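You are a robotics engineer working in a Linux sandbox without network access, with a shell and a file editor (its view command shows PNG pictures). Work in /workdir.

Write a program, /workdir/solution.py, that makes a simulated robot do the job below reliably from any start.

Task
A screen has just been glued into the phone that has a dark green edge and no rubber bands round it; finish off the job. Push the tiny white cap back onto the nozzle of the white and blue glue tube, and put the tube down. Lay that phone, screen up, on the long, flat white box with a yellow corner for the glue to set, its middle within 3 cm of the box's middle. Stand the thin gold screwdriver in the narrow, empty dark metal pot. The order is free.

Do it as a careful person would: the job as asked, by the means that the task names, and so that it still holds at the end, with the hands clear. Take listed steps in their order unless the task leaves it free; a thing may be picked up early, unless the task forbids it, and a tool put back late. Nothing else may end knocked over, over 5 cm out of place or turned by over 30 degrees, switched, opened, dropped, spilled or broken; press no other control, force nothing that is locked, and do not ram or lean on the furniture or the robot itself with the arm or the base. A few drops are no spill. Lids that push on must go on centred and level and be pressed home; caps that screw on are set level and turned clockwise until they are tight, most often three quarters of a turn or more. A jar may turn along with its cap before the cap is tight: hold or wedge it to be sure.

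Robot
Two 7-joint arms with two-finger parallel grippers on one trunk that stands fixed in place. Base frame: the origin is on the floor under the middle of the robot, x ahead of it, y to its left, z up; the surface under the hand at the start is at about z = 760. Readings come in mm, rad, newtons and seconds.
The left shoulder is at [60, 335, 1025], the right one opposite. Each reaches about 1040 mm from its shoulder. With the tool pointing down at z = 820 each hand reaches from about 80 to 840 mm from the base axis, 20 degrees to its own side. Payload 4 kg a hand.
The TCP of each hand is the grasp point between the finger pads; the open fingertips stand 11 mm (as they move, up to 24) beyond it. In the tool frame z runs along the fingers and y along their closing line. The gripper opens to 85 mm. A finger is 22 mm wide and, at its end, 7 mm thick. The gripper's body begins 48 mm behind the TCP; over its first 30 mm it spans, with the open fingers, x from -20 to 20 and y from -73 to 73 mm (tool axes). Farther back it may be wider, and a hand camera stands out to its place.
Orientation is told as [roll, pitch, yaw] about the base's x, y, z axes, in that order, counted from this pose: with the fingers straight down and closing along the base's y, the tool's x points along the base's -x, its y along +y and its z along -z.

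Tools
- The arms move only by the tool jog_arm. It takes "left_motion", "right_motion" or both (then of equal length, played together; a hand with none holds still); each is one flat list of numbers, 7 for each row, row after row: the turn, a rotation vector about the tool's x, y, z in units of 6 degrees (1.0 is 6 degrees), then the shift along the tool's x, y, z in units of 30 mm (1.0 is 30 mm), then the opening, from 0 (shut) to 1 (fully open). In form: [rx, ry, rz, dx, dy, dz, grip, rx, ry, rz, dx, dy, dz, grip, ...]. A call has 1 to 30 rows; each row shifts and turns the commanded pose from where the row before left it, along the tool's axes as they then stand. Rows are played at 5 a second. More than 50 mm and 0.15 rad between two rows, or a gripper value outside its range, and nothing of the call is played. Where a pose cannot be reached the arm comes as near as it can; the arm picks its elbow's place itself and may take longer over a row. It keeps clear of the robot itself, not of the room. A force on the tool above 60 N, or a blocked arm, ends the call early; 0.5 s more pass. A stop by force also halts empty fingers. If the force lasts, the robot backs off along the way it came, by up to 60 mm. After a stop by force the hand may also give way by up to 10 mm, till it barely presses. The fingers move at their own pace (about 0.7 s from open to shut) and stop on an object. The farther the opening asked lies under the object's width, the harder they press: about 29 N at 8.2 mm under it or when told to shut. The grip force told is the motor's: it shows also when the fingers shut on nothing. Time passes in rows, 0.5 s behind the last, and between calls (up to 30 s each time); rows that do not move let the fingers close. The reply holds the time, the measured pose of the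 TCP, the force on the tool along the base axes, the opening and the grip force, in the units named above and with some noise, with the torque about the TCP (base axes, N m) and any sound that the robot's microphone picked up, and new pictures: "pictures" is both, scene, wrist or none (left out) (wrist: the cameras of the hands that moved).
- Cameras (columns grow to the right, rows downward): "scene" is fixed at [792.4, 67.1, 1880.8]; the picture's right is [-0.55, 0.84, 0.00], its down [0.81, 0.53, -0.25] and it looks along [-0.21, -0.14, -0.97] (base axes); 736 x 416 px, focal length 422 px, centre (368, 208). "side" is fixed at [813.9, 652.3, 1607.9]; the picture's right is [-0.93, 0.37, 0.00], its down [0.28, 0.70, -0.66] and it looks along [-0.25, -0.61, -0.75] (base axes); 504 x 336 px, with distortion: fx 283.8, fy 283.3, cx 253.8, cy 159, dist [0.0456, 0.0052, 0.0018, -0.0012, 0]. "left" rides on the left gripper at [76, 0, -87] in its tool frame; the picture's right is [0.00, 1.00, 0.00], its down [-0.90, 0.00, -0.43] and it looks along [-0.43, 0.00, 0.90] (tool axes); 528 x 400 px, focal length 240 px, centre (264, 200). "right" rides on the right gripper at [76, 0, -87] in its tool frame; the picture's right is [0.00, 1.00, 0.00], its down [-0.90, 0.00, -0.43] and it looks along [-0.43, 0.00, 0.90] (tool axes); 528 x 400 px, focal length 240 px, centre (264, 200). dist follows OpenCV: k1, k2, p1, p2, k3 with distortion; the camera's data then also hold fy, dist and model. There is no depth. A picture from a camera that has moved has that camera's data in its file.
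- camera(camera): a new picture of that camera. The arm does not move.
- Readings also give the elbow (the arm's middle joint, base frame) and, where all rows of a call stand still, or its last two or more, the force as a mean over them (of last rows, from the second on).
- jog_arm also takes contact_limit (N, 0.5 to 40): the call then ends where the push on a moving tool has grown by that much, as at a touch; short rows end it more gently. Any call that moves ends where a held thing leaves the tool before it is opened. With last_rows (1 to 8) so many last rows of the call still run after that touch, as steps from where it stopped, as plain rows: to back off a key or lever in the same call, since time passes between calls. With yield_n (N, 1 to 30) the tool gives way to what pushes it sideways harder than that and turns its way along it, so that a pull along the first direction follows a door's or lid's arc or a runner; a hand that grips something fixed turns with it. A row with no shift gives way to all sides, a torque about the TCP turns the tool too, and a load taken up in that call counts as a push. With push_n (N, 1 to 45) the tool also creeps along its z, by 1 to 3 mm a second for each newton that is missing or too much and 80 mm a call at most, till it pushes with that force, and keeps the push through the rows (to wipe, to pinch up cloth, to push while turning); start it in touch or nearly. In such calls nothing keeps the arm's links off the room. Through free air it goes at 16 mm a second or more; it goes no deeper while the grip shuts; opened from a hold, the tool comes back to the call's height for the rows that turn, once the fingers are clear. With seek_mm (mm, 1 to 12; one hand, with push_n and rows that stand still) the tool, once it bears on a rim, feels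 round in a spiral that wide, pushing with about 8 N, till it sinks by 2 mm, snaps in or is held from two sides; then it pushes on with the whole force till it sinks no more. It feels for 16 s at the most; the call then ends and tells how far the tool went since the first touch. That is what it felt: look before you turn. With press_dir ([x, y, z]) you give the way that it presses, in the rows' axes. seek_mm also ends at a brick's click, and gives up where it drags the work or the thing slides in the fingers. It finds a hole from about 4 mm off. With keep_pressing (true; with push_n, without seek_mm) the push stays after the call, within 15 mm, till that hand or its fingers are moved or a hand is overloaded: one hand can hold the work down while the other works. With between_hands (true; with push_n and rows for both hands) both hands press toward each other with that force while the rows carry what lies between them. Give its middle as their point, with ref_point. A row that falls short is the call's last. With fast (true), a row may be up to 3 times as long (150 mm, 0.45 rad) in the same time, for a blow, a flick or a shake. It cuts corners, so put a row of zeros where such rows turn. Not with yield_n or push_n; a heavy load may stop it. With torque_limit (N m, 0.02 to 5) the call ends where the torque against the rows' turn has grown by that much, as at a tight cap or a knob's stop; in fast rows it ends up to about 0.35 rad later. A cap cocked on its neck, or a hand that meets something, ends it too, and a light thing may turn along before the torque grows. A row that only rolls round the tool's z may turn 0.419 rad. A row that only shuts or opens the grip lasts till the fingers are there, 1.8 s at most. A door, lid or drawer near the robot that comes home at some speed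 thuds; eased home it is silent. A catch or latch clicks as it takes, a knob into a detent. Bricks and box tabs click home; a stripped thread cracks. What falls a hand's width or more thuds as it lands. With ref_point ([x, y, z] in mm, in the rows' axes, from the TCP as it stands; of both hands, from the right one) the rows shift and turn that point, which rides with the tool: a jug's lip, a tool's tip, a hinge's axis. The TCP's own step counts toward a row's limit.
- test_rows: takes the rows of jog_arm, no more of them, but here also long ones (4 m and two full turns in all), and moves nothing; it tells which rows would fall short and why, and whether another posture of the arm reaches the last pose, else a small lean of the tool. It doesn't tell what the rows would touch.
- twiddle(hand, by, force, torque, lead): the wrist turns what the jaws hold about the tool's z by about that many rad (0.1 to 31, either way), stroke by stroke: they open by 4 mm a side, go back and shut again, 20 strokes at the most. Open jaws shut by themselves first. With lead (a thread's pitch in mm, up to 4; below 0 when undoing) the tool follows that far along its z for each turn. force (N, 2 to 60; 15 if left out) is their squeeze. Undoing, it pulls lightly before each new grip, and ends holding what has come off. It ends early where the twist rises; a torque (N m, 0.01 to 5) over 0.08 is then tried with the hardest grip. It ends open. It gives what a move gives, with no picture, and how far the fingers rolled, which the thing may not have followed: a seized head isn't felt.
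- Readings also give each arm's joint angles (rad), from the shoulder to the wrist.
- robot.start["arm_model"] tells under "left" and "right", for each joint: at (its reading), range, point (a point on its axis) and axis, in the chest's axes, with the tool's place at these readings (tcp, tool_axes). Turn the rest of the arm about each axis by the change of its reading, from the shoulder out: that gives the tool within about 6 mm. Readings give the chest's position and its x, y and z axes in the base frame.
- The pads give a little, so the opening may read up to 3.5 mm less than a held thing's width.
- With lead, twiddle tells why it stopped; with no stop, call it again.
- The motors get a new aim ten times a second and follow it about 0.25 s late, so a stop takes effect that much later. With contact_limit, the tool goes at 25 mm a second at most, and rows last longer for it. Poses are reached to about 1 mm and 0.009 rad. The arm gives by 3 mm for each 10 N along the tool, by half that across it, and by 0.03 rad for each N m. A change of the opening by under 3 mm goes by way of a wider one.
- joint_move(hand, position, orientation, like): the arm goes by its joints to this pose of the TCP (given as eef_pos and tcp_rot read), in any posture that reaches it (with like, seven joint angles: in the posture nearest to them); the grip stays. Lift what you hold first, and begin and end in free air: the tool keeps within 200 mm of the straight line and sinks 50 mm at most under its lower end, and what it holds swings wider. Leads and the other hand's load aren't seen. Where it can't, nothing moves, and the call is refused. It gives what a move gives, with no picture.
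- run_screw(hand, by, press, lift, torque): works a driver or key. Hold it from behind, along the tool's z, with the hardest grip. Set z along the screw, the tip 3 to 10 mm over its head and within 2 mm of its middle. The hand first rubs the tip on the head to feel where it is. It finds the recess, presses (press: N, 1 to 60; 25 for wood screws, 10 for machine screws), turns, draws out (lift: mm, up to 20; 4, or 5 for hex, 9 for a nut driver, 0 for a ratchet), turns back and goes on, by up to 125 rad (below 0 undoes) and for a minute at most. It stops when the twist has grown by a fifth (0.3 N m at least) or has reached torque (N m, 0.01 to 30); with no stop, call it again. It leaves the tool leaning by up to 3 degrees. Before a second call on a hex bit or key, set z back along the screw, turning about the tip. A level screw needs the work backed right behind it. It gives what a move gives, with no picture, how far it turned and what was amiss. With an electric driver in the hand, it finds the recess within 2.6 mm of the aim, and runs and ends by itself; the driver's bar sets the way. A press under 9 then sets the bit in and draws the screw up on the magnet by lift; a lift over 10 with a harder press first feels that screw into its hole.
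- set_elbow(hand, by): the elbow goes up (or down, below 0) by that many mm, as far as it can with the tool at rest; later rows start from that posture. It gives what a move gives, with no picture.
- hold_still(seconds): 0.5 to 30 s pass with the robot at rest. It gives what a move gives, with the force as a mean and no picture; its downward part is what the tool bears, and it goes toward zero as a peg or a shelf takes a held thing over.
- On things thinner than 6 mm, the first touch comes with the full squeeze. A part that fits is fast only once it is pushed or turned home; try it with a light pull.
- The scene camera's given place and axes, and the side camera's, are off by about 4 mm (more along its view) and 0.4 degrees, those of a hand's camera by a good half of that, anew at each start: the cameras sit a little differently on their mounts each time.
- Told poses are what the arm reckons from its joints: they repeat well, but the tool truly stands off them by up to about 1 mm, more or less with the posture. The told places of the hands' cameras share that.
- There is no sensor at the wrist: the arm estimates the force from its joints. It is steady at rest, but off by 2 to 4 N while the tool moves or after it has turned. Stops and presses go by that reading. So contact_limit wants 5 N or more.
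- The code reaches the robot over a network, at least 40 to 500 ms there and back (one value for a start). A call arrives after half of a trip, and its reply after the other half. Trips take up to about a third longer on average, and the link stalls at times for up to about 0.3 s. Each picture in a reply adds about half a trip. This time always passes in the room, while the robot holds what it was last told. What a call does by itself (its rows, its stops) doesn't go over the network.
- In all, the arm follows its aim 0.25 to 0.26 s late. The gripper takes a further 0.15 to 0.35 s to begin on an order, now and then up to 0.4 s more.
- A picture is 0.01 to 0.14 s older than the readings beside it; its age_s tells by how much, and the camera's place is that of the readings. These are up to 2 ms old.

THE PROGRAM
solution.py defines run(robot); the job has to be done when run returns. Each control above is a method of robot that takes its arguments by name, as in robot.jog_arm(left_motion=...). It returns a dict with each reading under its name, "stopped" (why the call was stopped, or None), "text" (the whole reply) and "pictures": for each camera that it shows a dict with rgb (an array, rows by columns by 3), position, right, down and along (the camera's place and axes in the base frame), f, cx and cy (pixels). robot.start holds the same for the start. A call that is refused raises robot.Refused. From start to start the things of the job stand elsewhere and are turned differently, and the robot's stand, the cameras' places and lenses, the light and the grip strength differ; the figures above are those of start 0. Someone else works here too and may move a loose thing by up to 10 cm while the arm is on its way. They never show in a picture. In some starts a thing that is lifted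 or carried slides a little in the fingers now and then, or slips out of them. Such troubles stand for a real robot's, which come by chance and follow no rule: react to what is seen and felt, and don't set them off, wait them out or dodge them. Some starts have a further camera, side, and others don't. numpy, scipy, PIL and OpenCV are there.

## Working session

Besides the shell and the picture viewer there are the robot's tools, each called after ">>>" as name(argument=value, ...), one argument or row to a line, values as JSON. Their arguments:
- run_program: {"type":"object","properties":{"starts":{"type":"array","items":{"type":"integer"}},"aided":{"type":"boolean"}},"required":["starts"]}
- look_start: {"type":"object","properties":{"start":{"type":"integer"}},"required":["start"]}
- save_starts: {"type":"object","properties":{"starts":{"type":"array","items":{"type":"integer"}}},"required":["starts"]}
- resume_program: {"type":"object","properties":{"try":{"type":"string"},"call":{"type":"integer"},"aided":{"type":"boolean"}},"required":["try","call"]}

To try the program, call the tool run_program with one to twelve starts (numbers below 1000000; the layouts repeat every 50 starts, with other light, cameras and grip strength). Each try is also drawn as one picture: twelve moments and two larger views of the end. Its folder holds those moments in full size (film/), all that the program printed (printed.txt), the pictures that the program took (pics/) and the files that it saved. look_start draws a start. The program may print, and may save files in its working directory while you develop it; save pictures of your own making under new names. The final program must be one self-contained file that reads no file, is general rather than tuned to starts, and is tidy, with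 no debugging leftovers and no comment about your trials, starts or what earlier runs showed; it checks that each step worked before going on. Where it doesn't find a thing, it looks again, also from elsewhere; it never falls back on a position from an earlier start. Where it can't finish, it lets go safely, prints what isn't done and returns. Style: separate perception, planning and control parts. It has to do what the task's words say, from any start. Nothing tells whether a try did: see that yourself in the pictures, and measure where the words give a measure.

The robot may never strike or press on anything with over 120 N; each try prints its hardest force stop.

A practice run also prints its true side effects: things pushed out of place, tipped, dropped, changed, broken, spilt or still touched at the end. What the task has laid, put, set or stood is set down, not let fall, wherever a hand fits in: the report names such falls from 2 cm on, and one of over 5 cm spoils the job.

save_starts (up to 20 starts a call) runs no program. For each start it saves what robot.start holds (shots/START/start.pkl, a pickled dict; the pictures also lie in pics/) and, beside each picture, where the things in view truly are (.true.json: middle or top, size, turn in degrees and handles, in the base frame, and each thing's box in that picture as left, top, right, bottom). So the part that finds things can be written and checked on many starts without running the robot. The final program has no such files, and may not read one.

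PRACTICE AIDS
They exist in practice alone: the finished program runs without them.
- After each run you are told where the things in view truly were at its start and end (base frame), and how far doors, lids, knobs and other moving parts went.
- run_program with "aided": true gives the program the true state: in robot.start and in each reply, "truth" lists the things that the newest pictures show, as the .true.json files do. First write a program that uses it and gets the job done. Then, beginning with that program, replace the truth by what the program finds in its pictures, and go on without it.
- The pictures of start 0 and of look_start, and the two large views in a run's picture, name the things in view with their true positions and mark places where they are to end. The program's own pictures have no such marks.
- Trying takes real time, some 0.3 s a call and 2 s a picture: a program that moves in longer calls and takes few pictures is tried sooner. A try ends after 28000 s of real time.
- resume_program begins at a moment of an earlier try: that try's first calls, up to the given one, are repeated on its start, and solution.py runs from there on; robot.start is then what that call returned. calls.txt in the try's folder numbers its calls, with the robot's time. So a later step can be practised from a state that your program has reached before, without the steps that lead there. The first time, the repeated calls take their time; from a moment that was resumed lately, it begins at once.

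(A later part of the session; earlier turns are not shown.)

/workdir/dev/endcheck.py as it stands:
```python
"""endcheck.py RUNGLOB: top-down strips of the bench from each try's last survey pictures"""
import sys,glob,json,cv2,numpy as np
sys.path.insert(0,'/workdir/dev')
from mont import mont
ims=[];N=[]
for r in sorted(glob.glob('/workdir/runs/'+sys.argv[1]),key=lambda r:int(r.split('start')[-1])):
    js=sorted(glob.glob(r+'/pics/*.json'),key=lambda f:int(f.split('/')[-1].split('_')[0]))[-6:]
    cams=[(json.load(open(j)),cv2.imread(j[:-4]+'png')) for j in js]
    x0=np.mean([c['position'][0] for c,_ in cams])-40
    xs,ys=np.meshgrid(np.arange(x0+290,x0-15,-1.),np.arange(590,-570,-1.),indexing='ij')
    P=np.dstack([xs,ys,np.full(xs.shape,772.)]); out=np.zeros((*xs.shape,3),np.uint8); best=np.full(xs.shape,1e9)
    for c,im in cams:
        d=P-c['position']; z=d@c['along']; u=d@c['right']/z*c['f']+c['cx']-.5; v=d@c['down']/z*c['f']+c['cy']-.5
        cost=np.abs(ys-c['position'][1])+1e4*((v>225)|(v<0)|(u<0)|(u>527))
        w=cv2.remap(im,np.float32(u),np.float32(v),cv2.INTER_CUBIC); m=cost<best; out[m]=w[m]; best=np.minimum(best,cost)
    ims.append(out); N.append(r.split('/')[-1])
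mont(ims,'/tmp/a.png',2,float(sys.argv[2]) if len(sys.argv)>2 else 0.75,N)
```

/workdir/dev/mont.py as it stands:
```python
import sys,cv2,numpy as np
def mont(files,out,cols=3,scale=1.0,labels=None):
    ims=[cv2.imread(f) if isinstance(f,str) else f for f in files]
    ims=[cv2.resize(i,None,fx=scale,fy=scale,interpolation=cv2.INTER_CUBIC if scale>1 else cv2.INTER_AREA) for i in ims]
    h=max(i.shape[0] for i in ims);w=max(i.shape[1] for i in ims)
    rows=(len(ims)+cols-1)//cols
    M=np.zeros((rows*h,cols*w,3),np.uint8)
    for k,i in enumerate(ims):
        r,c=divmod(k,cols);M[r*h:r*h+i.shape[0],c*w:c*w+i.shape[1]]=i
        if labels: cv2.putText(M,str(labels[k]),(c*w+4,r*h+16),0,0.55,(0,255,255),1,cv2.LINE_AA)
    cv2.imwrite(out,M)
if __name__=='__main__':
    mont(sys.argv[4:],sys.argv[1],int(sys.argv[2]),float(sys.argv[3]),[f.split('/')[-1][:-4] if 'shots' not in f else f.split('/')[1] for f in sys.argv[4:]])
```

View /tmp/a.png

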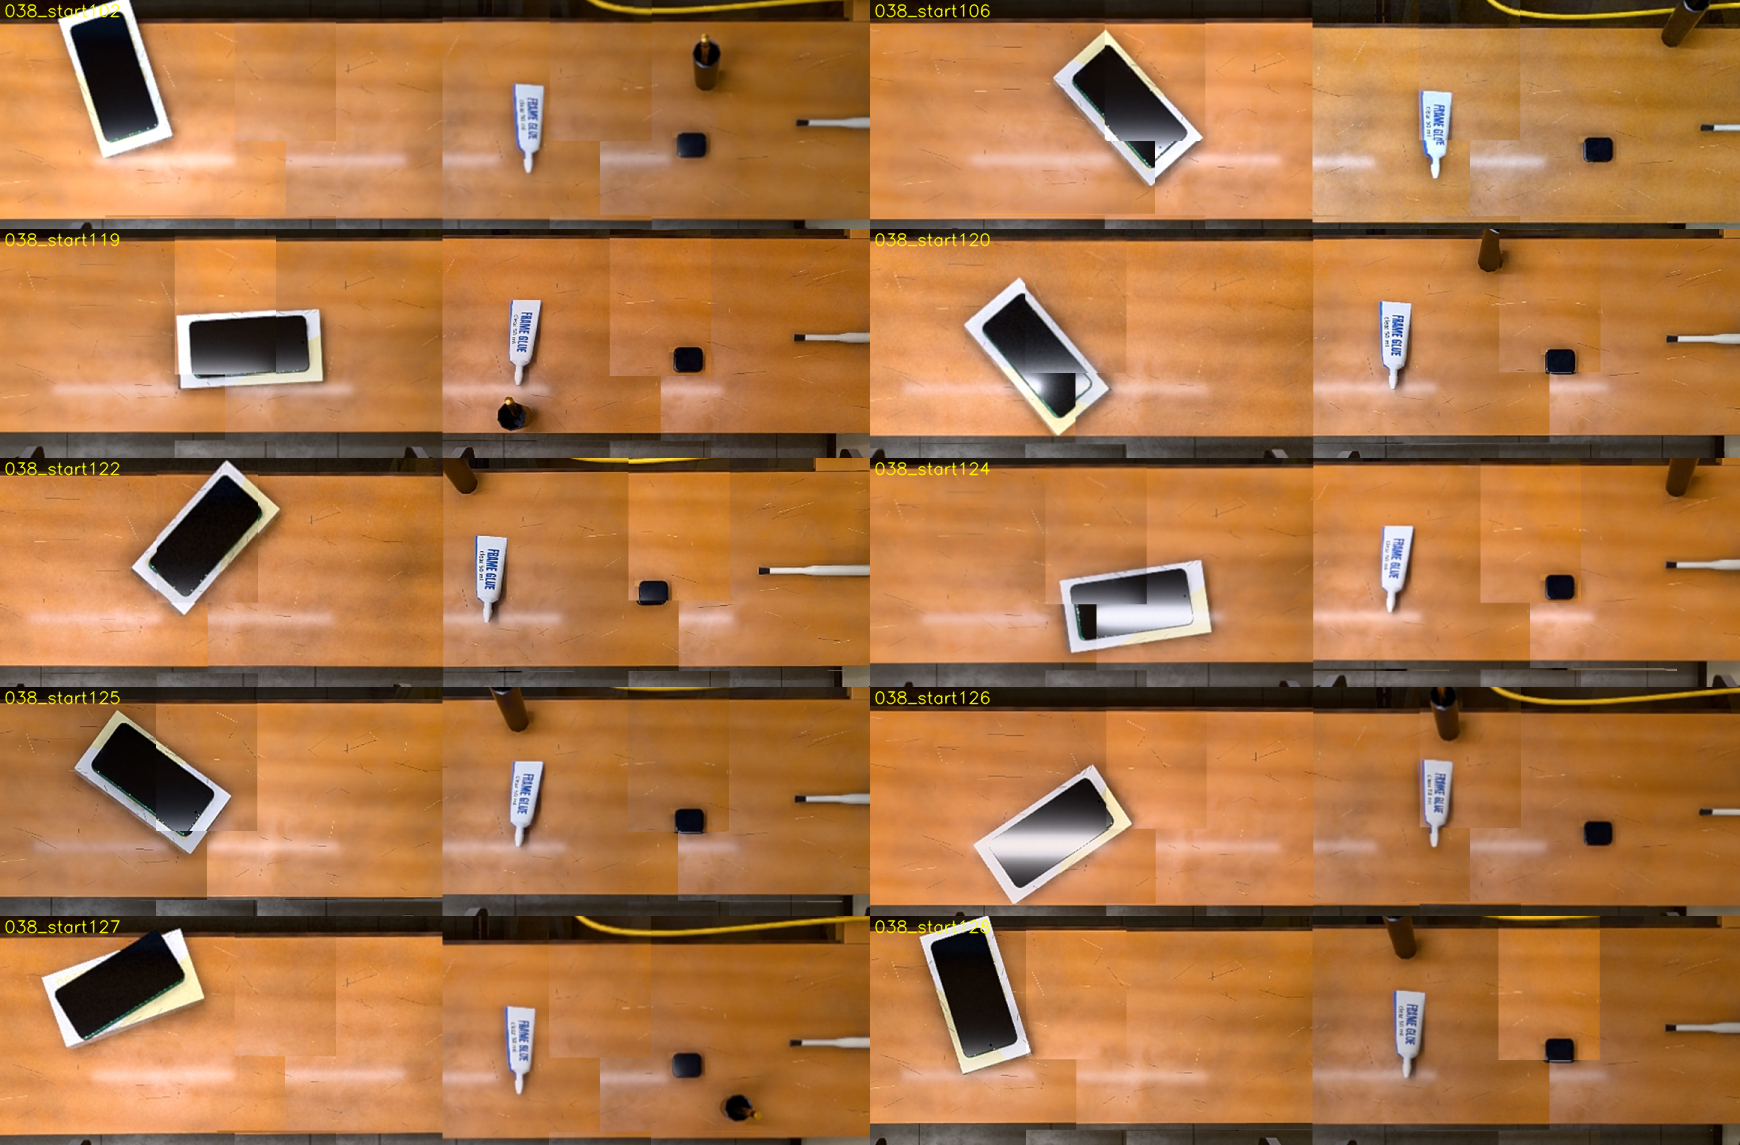

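>>> run_program(
  starts=[35,36,37,38,39,40,41,42,43,44,45,46],
  aided=false,
)

```text
start 35: the program ran to its end; ended at 228 s after 105 calls; force stops 0; side effects: none; picture: runs/039_start35/film.png
truly, at the start (base frame, mm): glue tube middle [650.0, -61.0, 768.0], turned -90.0 degrees; green phone middle [725.0, 110.0, 764.0], turned -90.0 degrees; screen box middle [593.0, 500.0, 769.0], turned 167.0 degrees; pentalobe screwdriver middle [698.0, -148.0, 764.0], turned -100.0 degrees; steel pot middle [778.0, -77.0, 795.0], turned -35.0 degrees; glue cap middle [630.0, -150.0, 769.0], turned -90.0 degrees; watch display middle [620.0, -280.0, 764.0], turned -90.0 degrees
truly, at the end (base frame, mm): glue tube middle [649.0, -61.0, 768.0], turned -92.0 degrees; green phone middle [595.0, 501.0, 782.0], turned 167.0 degrees; screen box middle [593.0, 500.0, 769.0], turned 167.0 degrees; pentalobe screwdriver middle [778.0, -77.0, 814.0], turned 16.0 degrees; steel pot middle [778.0, -77.0, 795.0], turned -35.0 degrees; board brush middle [650.0, -500.0, 766.0], turned 0.0 degrees; watch display middle [620.0, -280.0, 764.0], turned -90.0 degrees; connector board middle [703.0, -610.0, 766.0], turned -6.0 degrees; camera parts box middle [700.0, -625.0, 772.0], turned -10.0 degrees; camera module middle [697.0, -641.0, 767.0], turned -14.0 degrees
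truly, parts that move: solder sucker plunger slides from 0 (shut) to 24 (open) mm: -0 at the start, -0 to -0 on the way, -0 at the end
The job is done.

start 36: the program ran to its end; ended at 231 s after 109 calls; force stops 0; side effects: none; picture: runs/039_start36/film.png
truly, at the start (base frame, mm): glue tube middle [649.0, -161.0, 768.0], turned -90.0 degrees; green phone middle [645.0, 36.0, 764.0], turned -90.0 degrees; screen box middle [599.0, 293.0, 769.0], turned 137.0 degrees; pentalobe screwdriver middle [527.0, -210.0, 764.0], turned -85.0 degrees; steel pot middle [774.0, -471.0, 795.0], turned -124.0 degrees; watch display middle [620.0, -380.0, 764.0], turned -90.0 degrees; glue cap middle [630.0, -250.0, 769.0], turned -90.0 degrees
truly, at the end (base frame, mm): glue tube middle [651.0, -161.0, 768.0], turned -91.0 degrees; green phone middle [598.0, 293.0, 782.0], turned 137.0 degrees; screen box middle [599.0, 293.0, 769.0], turned 137.0 degrees; pentalobe screwdriver middle [779.0, -474.0, 813.0], turned -48.0 degrees; steel pot middle [774.0, -471.0, 795.0], turned -124.0 degrees; watch display middle [620.0, -380.0, 764.0], turned -90.0 degrees; board brush middle [650.0, -600.0, 766.0], turned 0.0 degrees; glue cap middle [592.0, -160.0, 774.0], turned -94.0 degrees; booster volt dial middle [565.0, 739.0, 778.0], turned to 0.0 degrees (shut 0.0, open 270.0); battery booster middle [660.0, 765.0, 807.0], turned -90.0 degrees; connector board middle [703.0, -710.0, 766.0], turned -6.0 degrees
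truly, parts that move: booster volt dial turns from 0 (shut) to 270 (open) degrees: 0 at the start, 0 to 0 on the way, 0 at the end; solder sucker plunger slides from 0 (shut) to 24 (open) mm: -0 at the start, -0 to -0 on the way, -0 at the end
The job is done.

start 37: the program ran to its end; ended at 285 s after 140 calls; force stops 0; side effects: none; picture: runs/039_start37/film.png
truly, at the start (base frame, mm): glue tube middle [699.0, -161.0, 768.0], turned -90.0 degrees; green phone middle [718.0, 34.0, 764.0], turned -90.0 degrees; screen box middle [665.0, 230.0, 769.0], turned 104.0 degrees; pentalobe screwdriver middle [659.0, -299.0, 764.0], turned 171.0 degrees; steel pot middle [603.0, -237.0, 795.0], turned 120.0 degrees; glue cap middle [680.0, -250.0, 769.0], turned -90.0 degrees; watch display middle [670.0, -380.0, 764.0], turned -90.0 degrees
truly, at the end (base frame, mm): glue tube middle [703.0, -163.0, 768.0], turned -91.0 degrees; green phone middle [669.0, 225.0, 782.0], turned -88.0 degrees; screen box middle [665.0, 230.0, 769.0], turned 104.0 degrees; pentalobe screwdriver middle [601.0, -235.0, 814.0], turned -51.0 degrees; steel pot middle [603.0, -237.0, 795.0], turned 120.0 degrees; watch display middle [670.0, -380.0, 764.0], turned -90.0 degrees; board brush middle [700.0, -600.0, 766.0], turned 0.0 degrees; glue cap middle [643.0, -163.0, 774.0], turned -94.0 degrees
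truly, parts that move: booster volt dial turns from 0 (shut) to 270 (open) degrees: 0 at the start, 0 to 0 on the way, 0 at the end; solder sucker plunger slides from 0 (shut) to 24 (open) mm: -0 at the start, -0 to -0 on the way, -0 at the end
Trying again: the phone is not where it was.
The job is done.

start 38: the program ran to its end; ended at 346 s after 162 calls; force stops 0; side effects: none; picture: runs/039_start38/film.png
truly, at the start (base frame, mm): glue tube middle [699.0, -161.0, 768.0], turned -90.0 degrees; green phone middle [816.0, -77.0, 764.0], turned -90.0 degrees; screen box middle [784.0, 97.0, 769.0], turned -176.0 degrees; pentalobe screwdriver middle [612.0, 104.0, 764.0], turned 35.0 degrees; steel pot middle [820.0, -522.0, 795.0], turned 45.0 degrees; glue cap middle [680.0, -250.0, 769.0], turned -90.0 degrees; watch display middle [670.0, -380.0, 764.0], turned -90.0 degrees
truly, at the end (base frame, mm): glue tube middle [698.0, -161.0, 768.0], turned -92.0 degrees; green phone middle [784.0, 97.0, 782.0], turned 4.0 degrees; screen box middle [784.0, 97.0, 769.0], turned -176.0 degrees; pentalobe screwdriver middle [820.0, -523.0, 814.0], turned -124.0 degrees; steel pot middle [820.0, -522.0, 795.0], turned 45.0 degrees; watch display middle [670.0, -380.0, 764.0], turned -90.0 degrees; board brush middle [700.0, -600.0, 766.0], turned 0.0 degrees; glue cap middle [638.0, -159.0, 774.0], turned -94.0 degrees; booster volt dial middle [615.0, 739.0, 778.0], turned to 0.0 degrees (shut 0.0, open 270.0)
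truly, parts that move: booster volt dial turns from 0 (shut) to 270 (open) degrees: 0 at the start, 0 to 0 on the way, 0 at the end; solder sucker plunger slides from 0 (shut) to 24 (open) mm: -0 at the start, -0 to -0 on the way, -0 at the end; parts box lid turns from 0 (shut) to 110 (open) degrees: -0 at the start, -0 to -0 on the way, -0 at the end
Trying again: the phone is not where it was.
The job is done.

start 39: the program ran to its end; ended at 379 s after 160 calls; force stops 0; side effects: none; picture: runs/039_start39/film.png
truly, at the start (base frame, mm): glue tube middle [750.0, -61.0, 768.0], turned -90.0 degrees; green phone middle [867.0, 15.0, 764.0], turned -90.0 degrees; screen box middle [758.0, 437.0, 769.0], turned 159.0 degrees; pentalobe screwdriver middle [654.0, -84.0, 764.0], turned 88.0 degrees; steel pot middle [680.0, -399.0, 795.0], turned 159.0 degrees
truly, at the end (base frame, mm): glue tube middle [751.0, -62.0, 768.0], turned -92.0 degrees; green phone middle [757.0, 437.0, 782.0], turned -21.0 degrees; screen box middle [758.0, 437.0, 769.0], turned 159.0 degrees; pentalobe screwdriver middle [678.0, -400.0, 814.0], turned 166.0 degrees; steel pot middle [680.0, -399.0, 795.0], turned 159.0 degrees; watch display middle [720.0, -280.0, 764.0], turned -90.0 degrees; board brush middle [750.0, -500.0, 766.0], turned 0.0 degrees
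truly, parts that move: solder sucker plunger slides from 0 (shut) to 24 (open) mm: -0 at the start, -0 to -0 on the way, -0 at the end
Trying again: the phone is not where it was.
The job is done.

start 40: the program ran to its end; ended at 295 s after 134 calls; force stops 0; side effects: none; picture: runs/039_start40/film.png
truly, at the start (base frame, mm): glue tube middle [649.0, -111.0, 768.0], turned -90.0 degrees; green phone middle [621.0, 104.0, 764.0], turned -90.0 degrees; screen box middle [650.0, 463.0, 769.0], turned -105.0 degrees; pentalobe screwdriver middle [745.0, -20.0, 764.0], turned 56.0 degrees; steel pot middle [678.0, -257.0, 795.0], turned -104.0 degrees; glue cap middle [630.0, -200.0, 769.0], turned -90.0 degrees; watch display middle [620.0, -330.0, 764.0], turned -90.0 degrees
truly, at the end (base frame, mm): glue tube middle [649.0, -111.0, 768.0], turned -93.0 degrees; green phone middle [652.0, 461.0, 782.0], turned -104.0 degrees; screen box middle [650.0, 463.0, 769.0], turned -105.0 degrees; pentalobe screwdriver middle [677.0, -260.0, 814.0], turned 130.0 degrees; steel pot middle [678.0, -257.0, 795.0], turned -104.0 degrees; watch display middle [620.0, -330.0, 764.0], turned -90.0 degrees; board brush middle [650.0, -550.0, 766.0], turned 0.0 degrees; glue cap middle [590.0, -107.0, 774.0], turned -117.0 degrees; camera parts box middle [700.0, -675.0, 772.0], turned -10.0 degrees
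truly, parts that move: solder sucker plunger slides from 0 (shut) to 24 (open) mm: -0 at the start, -0 to -0 on the way, -0 at the end; booster volt dial turns from 0 (shut) to 270 (open) degrees: 0 at the start, 0 to 0 on the way, 0 at the end
Trying again: the phone is not where it was.
The job is done.

start 41: the program ran to its end; ended at 232 s after 110 calls; force stops 0; side effects: none; picture: runs/039_start41/film.png
truly, at the start (base frame, mm): glue tube middle [650.0, -61.0, 768.0], turned -90.0 degrees; green phone middle [764.0, 68.0, 764.0], turned -90.0 degrees; screen box middle [686.0, 344.0, 769.0], turned 102.0 degrees; pentalobe screwdriver middle [586.0, 26.0, 764.0], turned -34.0 degrees; steel pot middle [727.0, -394.0, 795.0], turned 43.0 degrees; watch display middle [620.0, -280.0, 764.0], turned -90.0 degrees; glue cap middle [630.0, -150.0, 769.0], turned -90.0 degrees; board brush middle [650.0, -500.0, 766.0], turned 0.0 degrees
truly, at the end (base frame, mm): glue tube middle [652.0, -60.0, 768.0], turned -91.0 degrees; green phone middle [687.0, 347.0, 782.0], turned -78.0 degrees; screen box middle [686.0, 344.0, 769.0], turned 102.0 degrees; pentalobe screwdriver middle [729.0, -390.0, 814.0], turned 126.0 degrees; steel pot middle [727.0, -394.0, 795.0], turned 43.0 degrees; board brush middle [650.0, -500.0, 766.0], turned 0.0 degrees; watch display middle [620.0, -280.0, 764.0], turned -90.0 degrees; connector board middle [703.0, -610.0, 766.0], turned -6.0 degrees; camera parts box middle [700.0, -625.0, 772.0], turned -10.0 degrees; camera module middle [697.0, -641.0, 767.0], turned -14.0 degrees
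truly, parts that move: solder sucker plunger slides from 0 (shut) to 24 (open) mm: -0 at the start, -0 to -0 on the way, -0 at the end
The job is done.

start 42: the program ran to its end; ended at 236 s after 103 calls; force stops 0; side effects: none; picture: runs/039_start42/film.png
truly, at the start (base frame, mm): glue tube middle [750.0, -61.0, 768.0], turned -90.0 degrees; green phone middle [652.0, 84.0, 764.0], turned -90.0 degrees; screen box middle [813.0, 337.0, 769.0], turned -23.0 degrees; pentalobe screwdriver middle [857.0, 8.0, 764.0], turned 119.0 degrees; steel pot middle [854.0, -237.0, 795.0], turned 16.0 degrees; watch display middle [720.0, -280.0, 764.0], turned -90.0 degrees; glue cap middle [730.0, -150.0, 769.0], turned -90.0 degrees
truly, at the end (base frame, mm): glue tube middle [747.0, -62.0, 768.0], turned -91.0 degrees; green phone middle [813.0, 338.0, 782.0], turned 158.0 degrees; screen box middle [813.0, 337.0, 769.0], turned -23.0 degrees; pentalobe screwdriver middle [851.0, -234.0, 813.0], turned 137.0 degrees; steel pot middle [854.0, -237.0, 795.0], turned 16.0 degrees; watch display middle [720.0, -280.0, 764.0], turned -90.0 degrees; board brush middle [750.0, -500.0, 766.0], turned 0.0 degrees
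truly, parts that move: solder sucker plunger slides from 0 (shut) to 24 (open) mm: -0 at the start, -0 to -0 on the way, -0 at the end
The job is done.

start 43: the program ran to its end; ended at 235 s after 106 calls; force stops 0; side effects: none; picture: runs/039_start43/film.png
truly, at the start (base frame, mm): glue tube middle [699.0, -161.0, 768.0], turned -90.0 degrees; green phone middle [603.0, 16.0, 764.0], turned -90.0 degrees; screen box middle [770.0, 207.0, 769.0], turned -140.0 degrees; pentalobe screwdriver middle [784.0, 11.0, 764.0], turned -107.0 degrees; steel pot middle [596.0, -396.0, 795.0], turned -83.0 degrees
truly, at the end (base frame, mm): glue tube middle [700.0, -160.0, 768.0], turned -91.0 degrees; green phone middle [767.0, 203.0, 782.0], turned 40.0 degrees; screen box middle [770.0, 207.0, 769.0], turned -140.0 degrees; pentalobe screwdriver middle [595.0, -401.0, 813.0], turned -100.0 degrees; steel pot middle [596.0, -396.0, 795.0], turned -83.0 degrees; watch display middle [670.0, -380.0, 764.0], turned -90.0 degrees; board brush middle [700.0, -600.0, 766.0], turned 0.0 degrees; glue cap middle [640.0, -159.0, 774.0], turned -94.0 degrees; booster volt dial middle [615.0, 739.0, 778.0], turned to 0.0 degrees (shut 0.0, open 270.0)
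truly, parts that move: booster volt dial turns from 0 (shut) to 270 (open) degrees: 0 at the start, 0 to 0 on the way, 0 at the end; solder sucker plunger slides from 0 (shut) to 24 (open) mm: -0 at the start, -0 to -0 on the way, -0 at the end; booster power button slides from 0 (shut) to 2 (open) mm: -0 at the start, -0 to -0 on the way, -0 at the end
The job is done.

start 44: the program ran to its end; ended at 604 s after 261 calls; force stops 0; side effects: none; picture: runs/039_start44/film.png
truly, at the start (base frame, mm): glue tube middle [700.0, -61.0, 768.0], turned -90.0 degrees; green phone middle [690.0, 100.0, 764.0], turned -90.0 degrees; screen box middle [644.0, 410.0, 769.0], turned -8.0 degrees; pentalobe screwdriver middle [829.0, 87.0, 764.0], turned 73.0 degrees; steel pot middle [611.0, -357.0, 795.0], turned 81.0 degrees; watch display middle [670.0, -280.0, 764.0], turned -90.0 degrees; glue cap middle [680.0, -150.0, 769.0], turned -90.0 degrees
truly, at the end (base frame, mm): glue tube middle [699.0, -61.0, 768.0], turned -92.0 degrees; green phone middle [644.0, 413.0, 782.0], turned 172.0 degrees; screen box middle [644.0, 410.0, 769.0], turned -8.0 degrees; pentalobe screwdriver middle [609.0, -356.0, 814.0], turned -7.0 degrees; steel pot middle [611.0, -357.0, 795.0], turned 81.0 degrees; board brush middle [700.0, -500.0, 766.0], turned 0.0 degrees; watch display middle [670.0, -280.0, 764.0], turned -90.0 degrees; connector board middle [753.0, -610.0, 766.0], turned -6.0 degrees; camera parts box middle [750.0, -625.0, 772.0], turned -10.0 degrees; camera module middle [747.0, -641.0, 767.0], turned -14.0 degrees
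truly, parts that move: solder sucker plunger slides from 0 (shut) to 24 (open) mm: -0 at the start, -0 to -0 on the way, -0 at the end; parts box lid turns from 0 (shut) to 110 (open) degrees: -0 at the start, -0 to -0 on the way, -0 at the end
Trying again: the cap is not where it was.
Trying again: the cap was not found.
The job is done.

start 45: the program ran to its end; ended at 286 s after 124 calls; force stops 0; side effects: none; picture: runs/039_start45/film.png
truly, at the start (base frame, mm): glue tube middle [699.0, -111.0, 768.0], turned -90.0 degrees; green phone middle [786.0, 81.0, 764.0], turned -90.0 degrees; screen box middle [727.0, 289.0, 769.0], turned -173.0 degrees; pentalobe screwdriver middle [697.0, 152.0, 764.0], turned 88.0 degrees; steel pot middle [793.0, -285.0, 795.0], turned -12.0 degrees; glue cap middle [680.0, -200.0, 769.0], turned -90.0 degrees; watch display middle [670.0, -330.0, 764.0], turned -90.0 degrees
truly, at the end (base frame, mm): glue tube middle [700.0, -107.0, 768.0], turned -94.0 degrees; green phone middle [728.0, 289.0, 782.0], turned 7.0 degrees; screen box middle [727.0, 289.0, 769.0], turned -173.0 degrees; pentalobe screwdriver middle [791.0, -280.0, 813.0], turned 126.0 degrees; steel pot middle [793.0, -285.0, 795.0], turned -12.0 degrees; watch display middle [670.0, -330.0, 764.0], turned -90.0 degrees; board brush middle [700.0, -550.0, 766.0], turned 0.0 degrees; glue cap middle [640.0, -103.0, 774.0], turned -95.0 degrees
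truly, parts that move: booster volt dial turns from 0 (shut) to 270 (open) degrees: 0 at the start, 0 to 0 on the way, 0 at the end; solder sucker plunger slides from 0 (shut) to 24 (open) mm: -0 at the start, -0 to -0 on the way, -0 at the end
The job is done.

start 46: the program ran to its end; ended at 245 s after 117 calls; force stops 0; side effects: none; picture: runs/039_start46/film.png
truly, at the start (base frame, mm): glue tube middle [749.0, -111.0, 768.0], turned -90.0 degrees; green phone middle [694.0, 79.0, 764.0], turned -90.0 degrees; screen box middle [769.0, 440.0, 769.0], turned -149.0 degrees; pentalobe screwdriver middle [810.0, 62.0, 764.0], turned 13.0 degrees; steel pot middle [864.0, -148.0, 795.0], turned -153.0 degrees
truly, at the end (base frame, mm): glue tube middle [752.0, -110.0, 768.0], turned -91.0 degrees; green phone middle [769.0, 439.0, 782.0], turned 31.0 degrees; screen box middle [769.0, 440.0, 769.0], turned -149.0 degrees; pentalobe screwdriver middle [861.0, -145.0, 813.0], turned 140.0 degrees; steel pot middle [864.0, -148.0, 795.0], turned -153.0 degrees; watch display middle [720.0, -330.0, 764.0], turned -90.0 degrees; board brush middle [750.0, -550.0, 766.0], turned 0.0 degrees
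truly, parts that move: solder sucker plunger slides from 0 (shut) to 24 (open) mm: -0 at the start, -0 to -0 on the way, -0 at the end; booster volt dial turns from 0 (shut) to 270 (open) degrees: 0 at the start, 0 to 0 on the way, 0 at the end
The job is done.
```

```bash
cd /workdir && cmp solution.py dev/solution_038.py && echo same && python3 dev/endcheck.py '039*' && for s in 37 38 39 40 44; do echo "== $s"; cat runs/039_start$s/printed.txt; ls runs/039_start$s; done; head -5 runs/039_start44/calls.txt
```

```text
same
== 37
Trying again: the phone is not where it was.
The job is done.
calls.txt
film
film.png
pics
printed.txt
solution.py
== 38
Trying again: the phone is not where it was.
The job is done.
calls.txt
film
film.png
pics
printed.txt
solution.py
== 39
Trying again: the phone is not where it was.
The job is done.
calls.txt
film
film.png
pics
printed.txt
solution.py
== 40
Trying again: the phone is not where it was.
The job is done.
calls.txt
film
film.png
pics
printed.txt
solution.py
== 44
Trying again: the cap is not where it was.
Trying again: the cap was not found.
The job is done.
calls.txt
film
film.png
pics
printed.txt
solution.py
1 6.8 s joint_move
2 14.2 s joint_move
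3 14.2 s camera
4 17.5 s jog_arm
5 17.6 s camera
```

View /tmp/a.png

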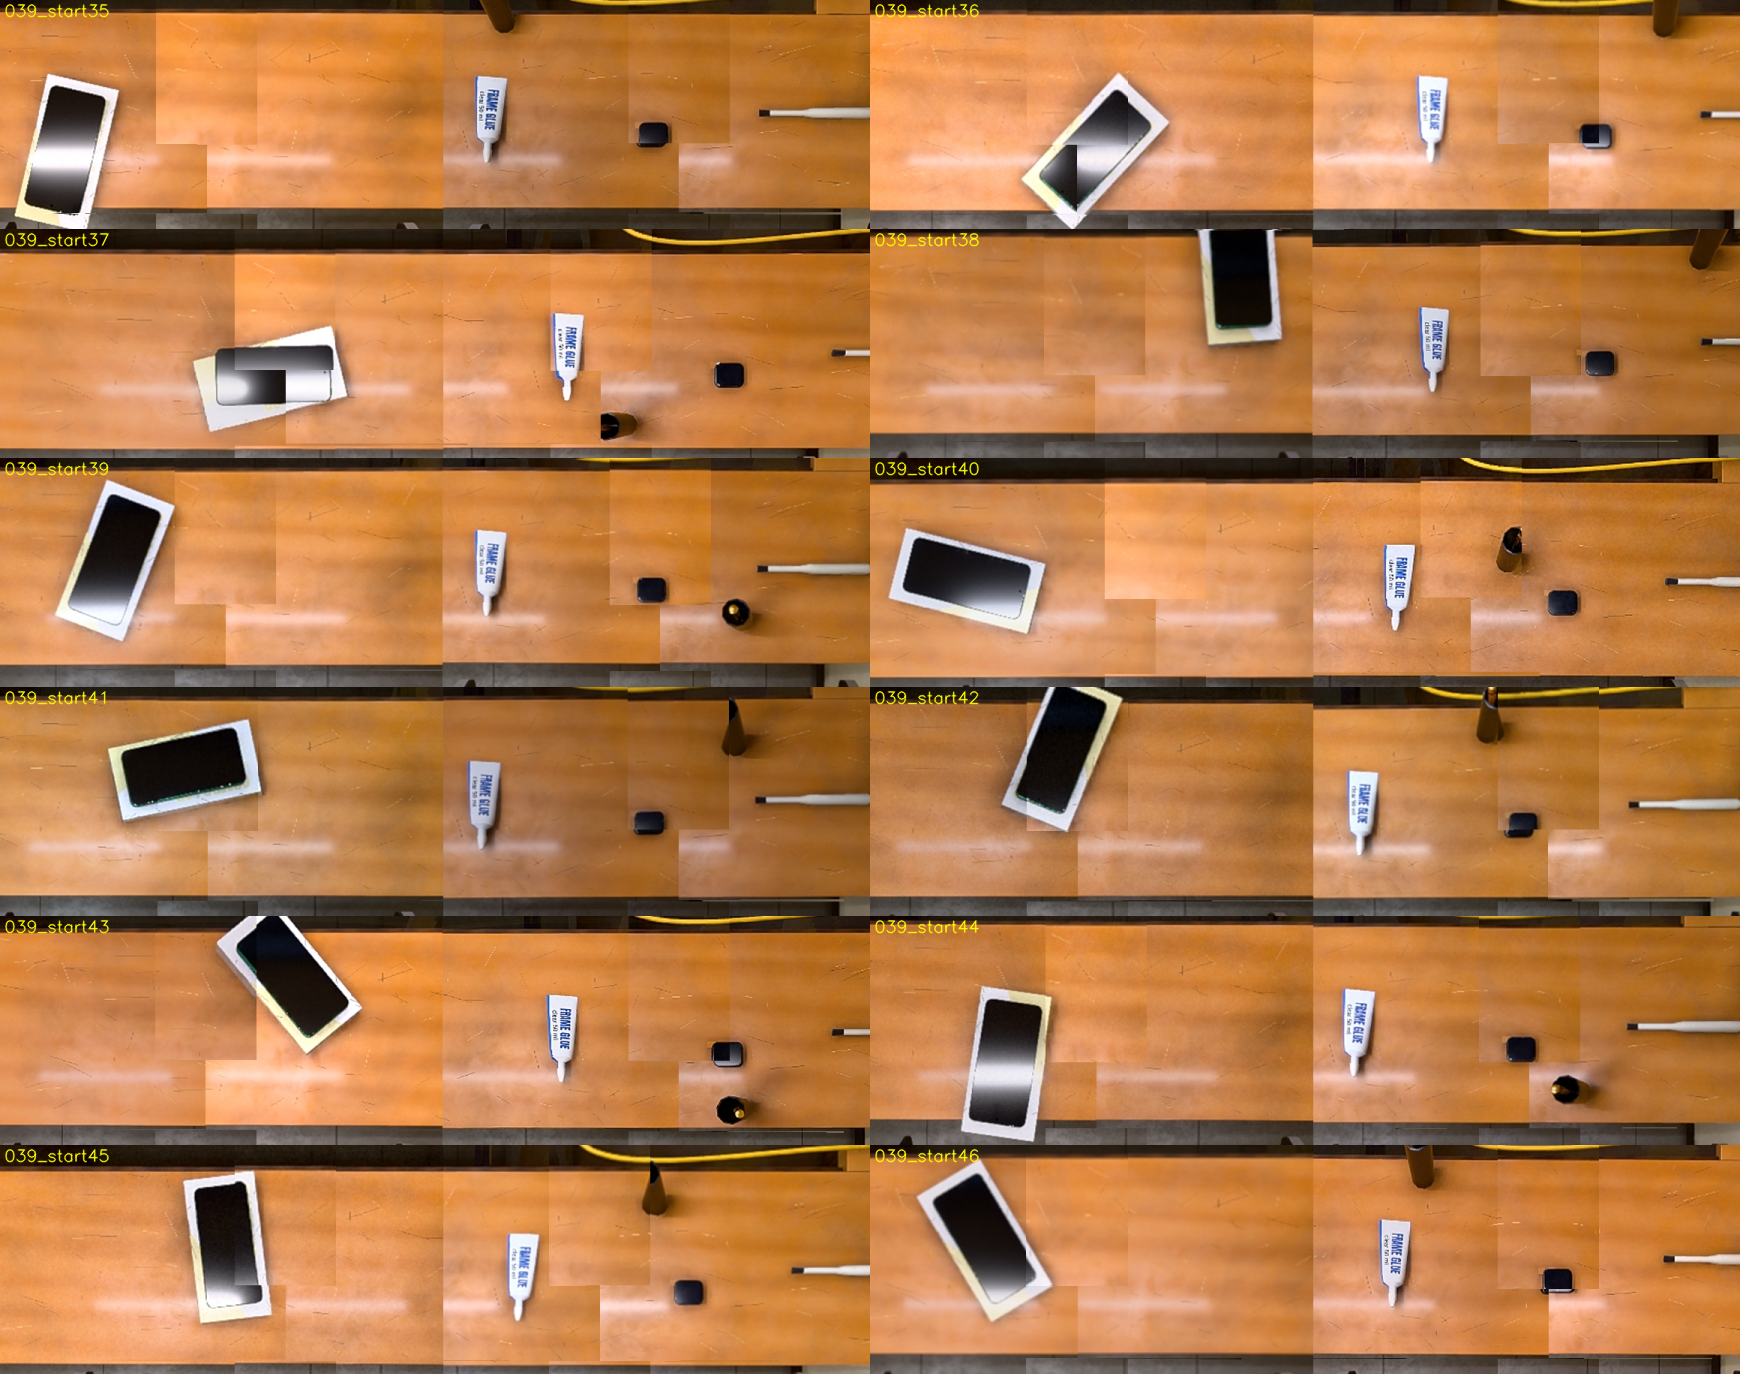

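View /workdir/runs/039_start44/film.png

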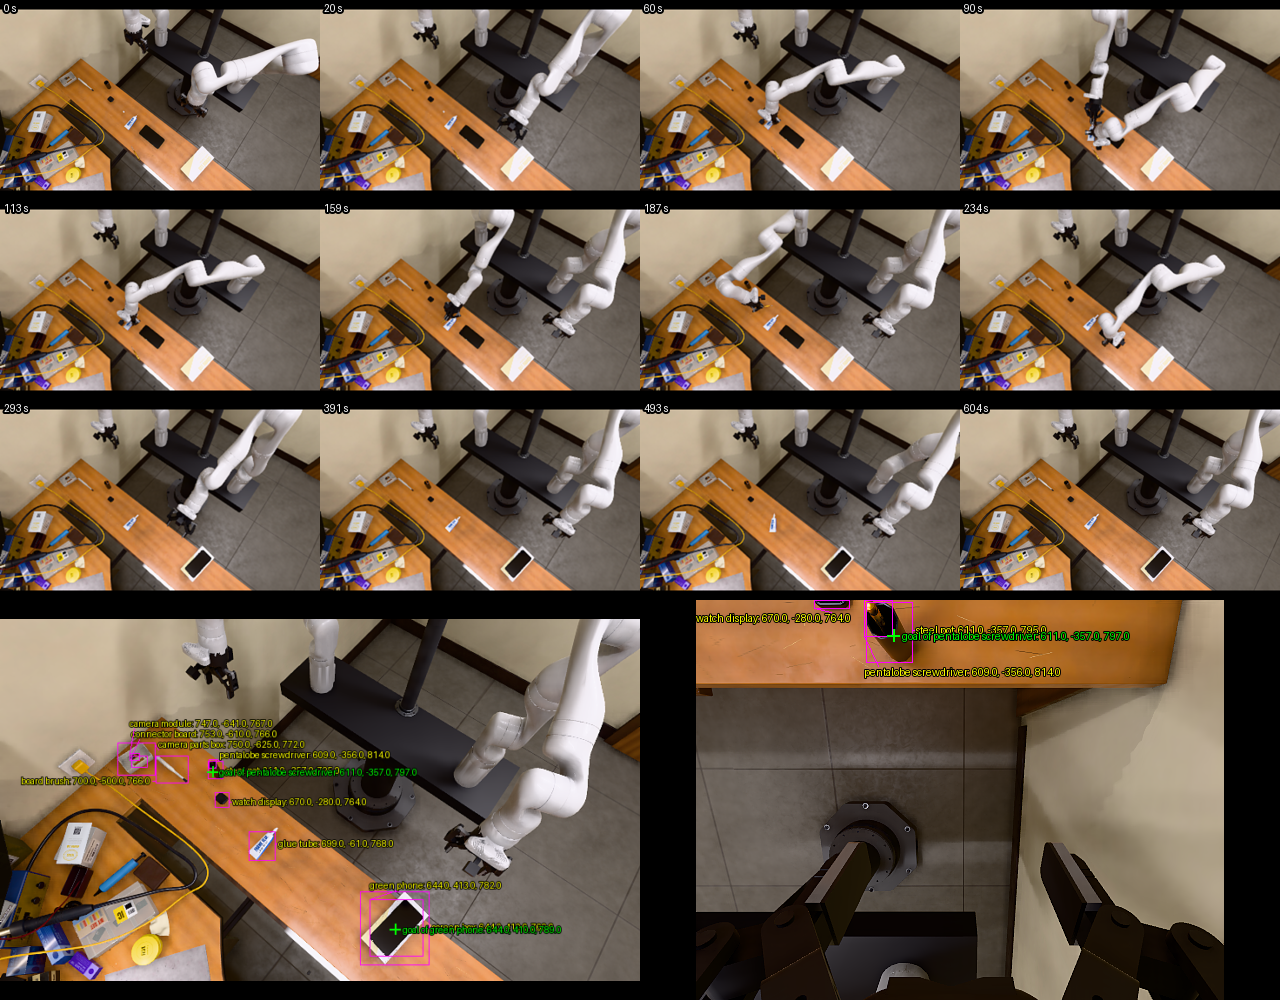

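```bash
cd /workdir && ls runs/039_start44/pics | grep png | wc -l && ls runs/039_start44/pics | grep png | tr '\n' ' ' && echo && awk '{printf "%s ", $0; if (NR%6==0) print ""}' runs/039_start44/calls.txt | cut -c1-200; cat dev/endcheck.py
```

```text
77
000_left.png 000_right.png 000_scene.png 000_side.png 005_scene.png 007_left.png 010_left.png 012_left.png 016_right.png 018_right.png 020_right.png 025_left.png 027_left.png 035_right.png 037_right.png 045_right.png 046_left.png 075_right.png 077_right.png 096_right.png 098_right.png 107_right.png 109_right.png 113_right.png 116_right.png 126_left.png 128_left.png 134_left.png 142_left.png 144_left.png 146_left.png 151_right.png 153_right.png 155_right.png 160_left.png 163_left.png 165_left.png 168_right.png 170_right.png 172_right.png 176_left.png 178_left.png 184_right.png 196_left.png 198_left.png 200_left.png 204_right.png 206_right.png 208_right.png 213_left.png 215_left.png 218_left.png 221_right.png 223_right.png 225_right.png 229_right.png 232_left.png 241_left.png 243_left.png 245_left.png 250_right.png 252_right.png 254_right.png 259_left.png 261_left.png 263_left.png 266_right.png 268_right.png 270_right.png 274_right.png 276_right.png 287_left.png 289_left.png 292_left.png 296_right.png 298_right.png 300_right.png 
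1 6.8 s joint_move 2 14.2 s joint_move 3 14.2 s camera 4 17.5 s jog_arm 5 17.6 s camera 6 19.8 s jog_arm 
7 19.8 s camera 8 22.1 s jog_arm 9 22.2 s camera 10 24.4 s jog_arm 11 27.6 s jog_arm 12 27.6 s camera 
13 29.8 s jog_arm 14 29.9 s camera 15 32.2 s jog_arm 16 32.2 s camera 17 34.5 s jog_arm 18 54.1 s jog_arm 
19 54.2 s camera 20 55.9 s jog_arm 21 56.0 s camera 22 58.3 s jog_arm 23 60.1 s jog_arm 24 62.0 s jog_arm 
25 65.0 s jog_arm 26 68.6 s jog_arm 27 68.7 s camera 28 70.3 s jog_arm 29 70.4 s camera 30 72.7 s jog_arm 
31 74.3 s jog_arm 32 76.3 s jog_arm 33 78.7 s jog_arm 34 81.1 s jog_arm 35 81.1 s camera 36 81.3 s camera 
37 83.5 s jog_arm 38 85.0 s jog_arm 39 89.8 s jog_arm 40 91.4 s jog_arm 41 94.0 s jog_arm 42 95.0 s hold_still 
43 97.7 s jog_arm 44 100.3 s jog_arm 45 102.5 s jog_arm 46 106.7 s joint_move 47 109.8 s jog_arm 48 112.1 s jog_arm 
49 113.2 s hold_still 50 115.1 s jog_arm 51 116.2 s hold_still 52 118.2 s jog_arm 53 133.8 s jog_arm 54 135.6 s jog_arm 
55 138.8 s jog_arm 56 142.1 s jog_arm 57 143.2 s hold_still 58 143.2 s camera 59 144.9 s jog_arm 60 145.0 s camera 
61 147.3 s jog_arm 62 148.4 s hold_still 63 150.2 s jog_arm 64 151.2 s hold_still 65 153.2 s jog_arm 66 155.9 s jog_arm 
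67 158.6 s jog_arm 68 161.1 s jog_arm 69 163.4 s jog_arm 70 165.0 s jog_arm 71 167.0 s jog_arm 72 170.8 s jog_arm 
73 174.2 s jog_arm 74 177.5 s jog_arm 75 177.6 s camera 76 179.3 s jog_arm 77 179.3 s camera 78 181.7 s jog_arm 
79 183.9 s jog_arm 80 184.9 s hold_still 81 186.9 s jog_arm 82 189.6 s jog_arm 83 192.2 s jog_arm 84 194.7 s jog_arm 
85 194.8 s camera 86 196.2 s jog_arm 87 196.3 s camera 88 197.3 s jog_arm 89 201.8 s jog_arm 90 201.8 s camera 
91 203.5 s jog_arm 92 205.8 s jog_arm 93 205.9 s camera 94 207.7 s jog_arm 95 212.9 s jog_arm 96 215.5 s jog_arm 
97 218.1 s jog_arm 98 220.0 s jog_arm 99 225.4 s joint_move 100 229.6 s jog_arm 101 229.7 s camera 102 231.4 s jog_arm 
103 231.4 s camera 104 233.8 s jog_arm 105 235.6 s jog_arm 106 237.5 s jog_arm 107 241.8 s jog_arm 108 241.9 s camera 
109 244.4 s jog_arm 110 245.9 s jog_arm 111 247.9 s jog_arm 112 248.9 s jog_arm 113 251.7 s jog_arm 114 254.7 s jog_arm 
115 254.7 s camera 116 256.9 s jog_arm 117 257.0 s camera 118 259.3 s jog_arm 119 259.3 s camera 120 261.6 s jog_arm 
121 264.4 s joint_move 122 267.4 s jog_arm 123 267.5 s camera 124 269.7 s jog_arm 125 269.8 s camera 126 272.0 s jog_arm 
127 272.1 s camera 128 274.3 s jog_arm 129 276.7 s joint_move 130 290.3 s jog_arm 131 290.3 s camera 132 292.6 s jog_arm 
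133 292.6 s camera 134 294.9 s jog_arm 135 295.0 s camera 136 297.4 s jog_arm 137 300.8 s jog_arm 138 300.9 s camera 
139 303.1 s jog_arm 140 303.1 s camera 141 305.4 s jog_arm 142 305.5 s camera 143 307.9 s jog_arm 144 328.6 s jog_arm 
145 328.7 s camera 146 330.4 s jog_arm 147 330.4 s camera 148 332.8 s jog_arm 149 334.5 s jog_arm 150 336.5 s jog_arm 
151 340.1 s jog_arm 152 344.3 s jog_arm 153 344.4 s camera 154 348.7 s jog_arm 155 350.7 s jog_arm 156 354.6 s jog_arm 
157 356.9 s jog_arm 158 358.4 s jog_arm 159 360.4 s jog_arm 160 365.0 s jog_arm 161 366.8 s jog_arm 162 369.8 s jog_arm 
163 369.8 s camera 164 372.0 s jog_arm 165 372.1 s camera 166 374.7 s jog_arm 167 374.7 s camera 168 376.9 s jog_arm 
169 380.4 s joint_move 170 383.4 s jog_arm 171 383.5 s camera 172 385.7 s jog_arm 173 385.8 s camera 174 388.3 s jog_arm 
175 388.4 s camera 176 390.6 s jog_arm 177 394.1 s joint_move 178 407.4 s jog_arm 179 407.5 s camera 180 409.7 s jog_arm 
181 409.8 s camera 182 412.0 s jog_arm 183 412.1 s camera 184 414.3 s jog_arm 185 417.5 s jog_arm 186 417.6 s camera 
187 419.8 s jog_arm 188 419.9 s camera 189 422.1 s jog_arm 190 422.2 s camera 191 424.4 s jog_arm 192 443.0 s jog_arm 
193 443.1 s camera 194 460.6 s jog_arm 195 465.7 s jog_arm 196 465.8 s camera 197 468.1 s jog_arm 198 473.4 s jog_arm 
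199 474.3 s jog_arm 200 476.3 s jog_arm 201 481.0 s jog_arm 202 483.1 s jog_arm 203 486.1 s jog_arm 204 486.2 s camera 
205 488.4 s jog_arm 206 488.5 s camera 207 490.7 s jog_arm 208 490.8 s camera 209 493.0 s jog_arm 210 496.6 s joint_move 
211 499.6 s jog_arm 212 499.6 s camera 213 502.0 s jog_arm 214 502.0 s camera 215 504.3 s jog_arm 216 504.4 s camera 
217 506.6 s jog_arm 218 510.0 s joint_move 219 523.1 s jog_arm 220 523.1 s camera 221 525.4 s jog_arm 222 525.4 s camera 
223 527.7 s jog_arm 224 527.8 s camera 225 530.2 s jog_arm 226 533.6 s jog_arm 227 533.6 s camera 228 535.9 s jog_arm 
229 535.9 s camera 230 538.2 s jog_arm 231 538.2 s camera 232 540.7 s jog_arm 233 554.5 s jog_arm 234 554.5 s camera 
235 556.2 s jog_arm 236 556.2 s camera 237 558.6 s jog_arm 238 560.4 s jog_arm 239 562.3 s jog_arm 240 565.0 s jog_arm 
241 567.3 s jog_arm 242 569.0 s jog_arm 243 571.0 s jog_arm 244 575.0 s jog_arm 245 576.8 s jog_arm 246 579.8 s jog_arm 
247 579.8 s camera 248 582.0 s jog_arm 249 582.1 s camera 250 584.6 s jog_arm 251 584.7 s camera 252 586.9 s jog_arm 
253 590.3 s joint_move 254 593.3 s jog_arm 255 593.4 s camera 256 595.6 s jog_arm 257 595.7 s camera 258 598.2 s jog_arm 
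259 598.2 s camera 260 600.4 s jog_arm 261 603.8 s joint_move 
"""endcheck.py RUNGLOB: top-down strips of the bench from each try's last survey pictures"""
import sys,glob,json,cv2,numpy as np
sys.path.insert(0,'/workdir/dev')
from mont import mont
ims=[];N=[]
for r in sorted(glob.glob('/workdir/runs/'+sys.argv[1]),key=lambda r:int(r.split('start')[-1])):
    js=sorted(glob.glob(r+'/pics/*.json'),key=lambda f:int(f.split('/')[-1].split('_')[0]))[-6:]
    cams=[(json.load(open(j)),cv2.imread(j[:-4]+'png')) for j in js]
    x0=np.mean([c['position'][0] for c,_ in cams])-40
    xs,ys=np.meshgrid(np.arange(x0+290,x0-15,-1.),np.arange(590,-570,-1.),indexing='ij')
    P=np.dstack([xs,ys,np.full(xs.shape,772.)]); out=np.zeros((*xs.shape,3),np.uint8); best=np.full(xs.shape,1e9)
    for c,im in cams:
        d=P-c['position']; z=d@c['along']; u=d@c['right']/z*c['f']+c['cx']-.5; v=d@c['down']/z*c['f']+c['cy']-.5
        cost=np.abs(ys-c['position'][1])+1e4*((v>225)|(v<0)|(u<0)|(u>527))
        w=cv2.remap(im,np.float32(u),np.float32(v),cv2.INTER_CUBIC); m=cost<best; out[m]=w[m]; best=np.minimum(best,cost)
    ims.append(out); N.append(r.split('/')[-1])
mont(ims,'/tmp/a.png',2,float(sys.argv[2]) if len(sys.argv)>2 else 0.75,N)
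```

```bash
cd /workdir && python3 - <<'E'
import sys,cv2
sys.path.insert(0,'dev')
from mont import mont
p='runs/039_start44/pics/'
names=['045_right','046_left','075_right','126_left','142_left','151_right','160_left','168_right','176_left','178_left','184_right','196_left','204_right','229_right','232_left','241_left','250_right','274_right','276_right','296_right']
mont([cv2.imread(p+n+'.png') for n in names],'/tmp/b.png',5,0.72,names)
E
```

```text
(no output)
```

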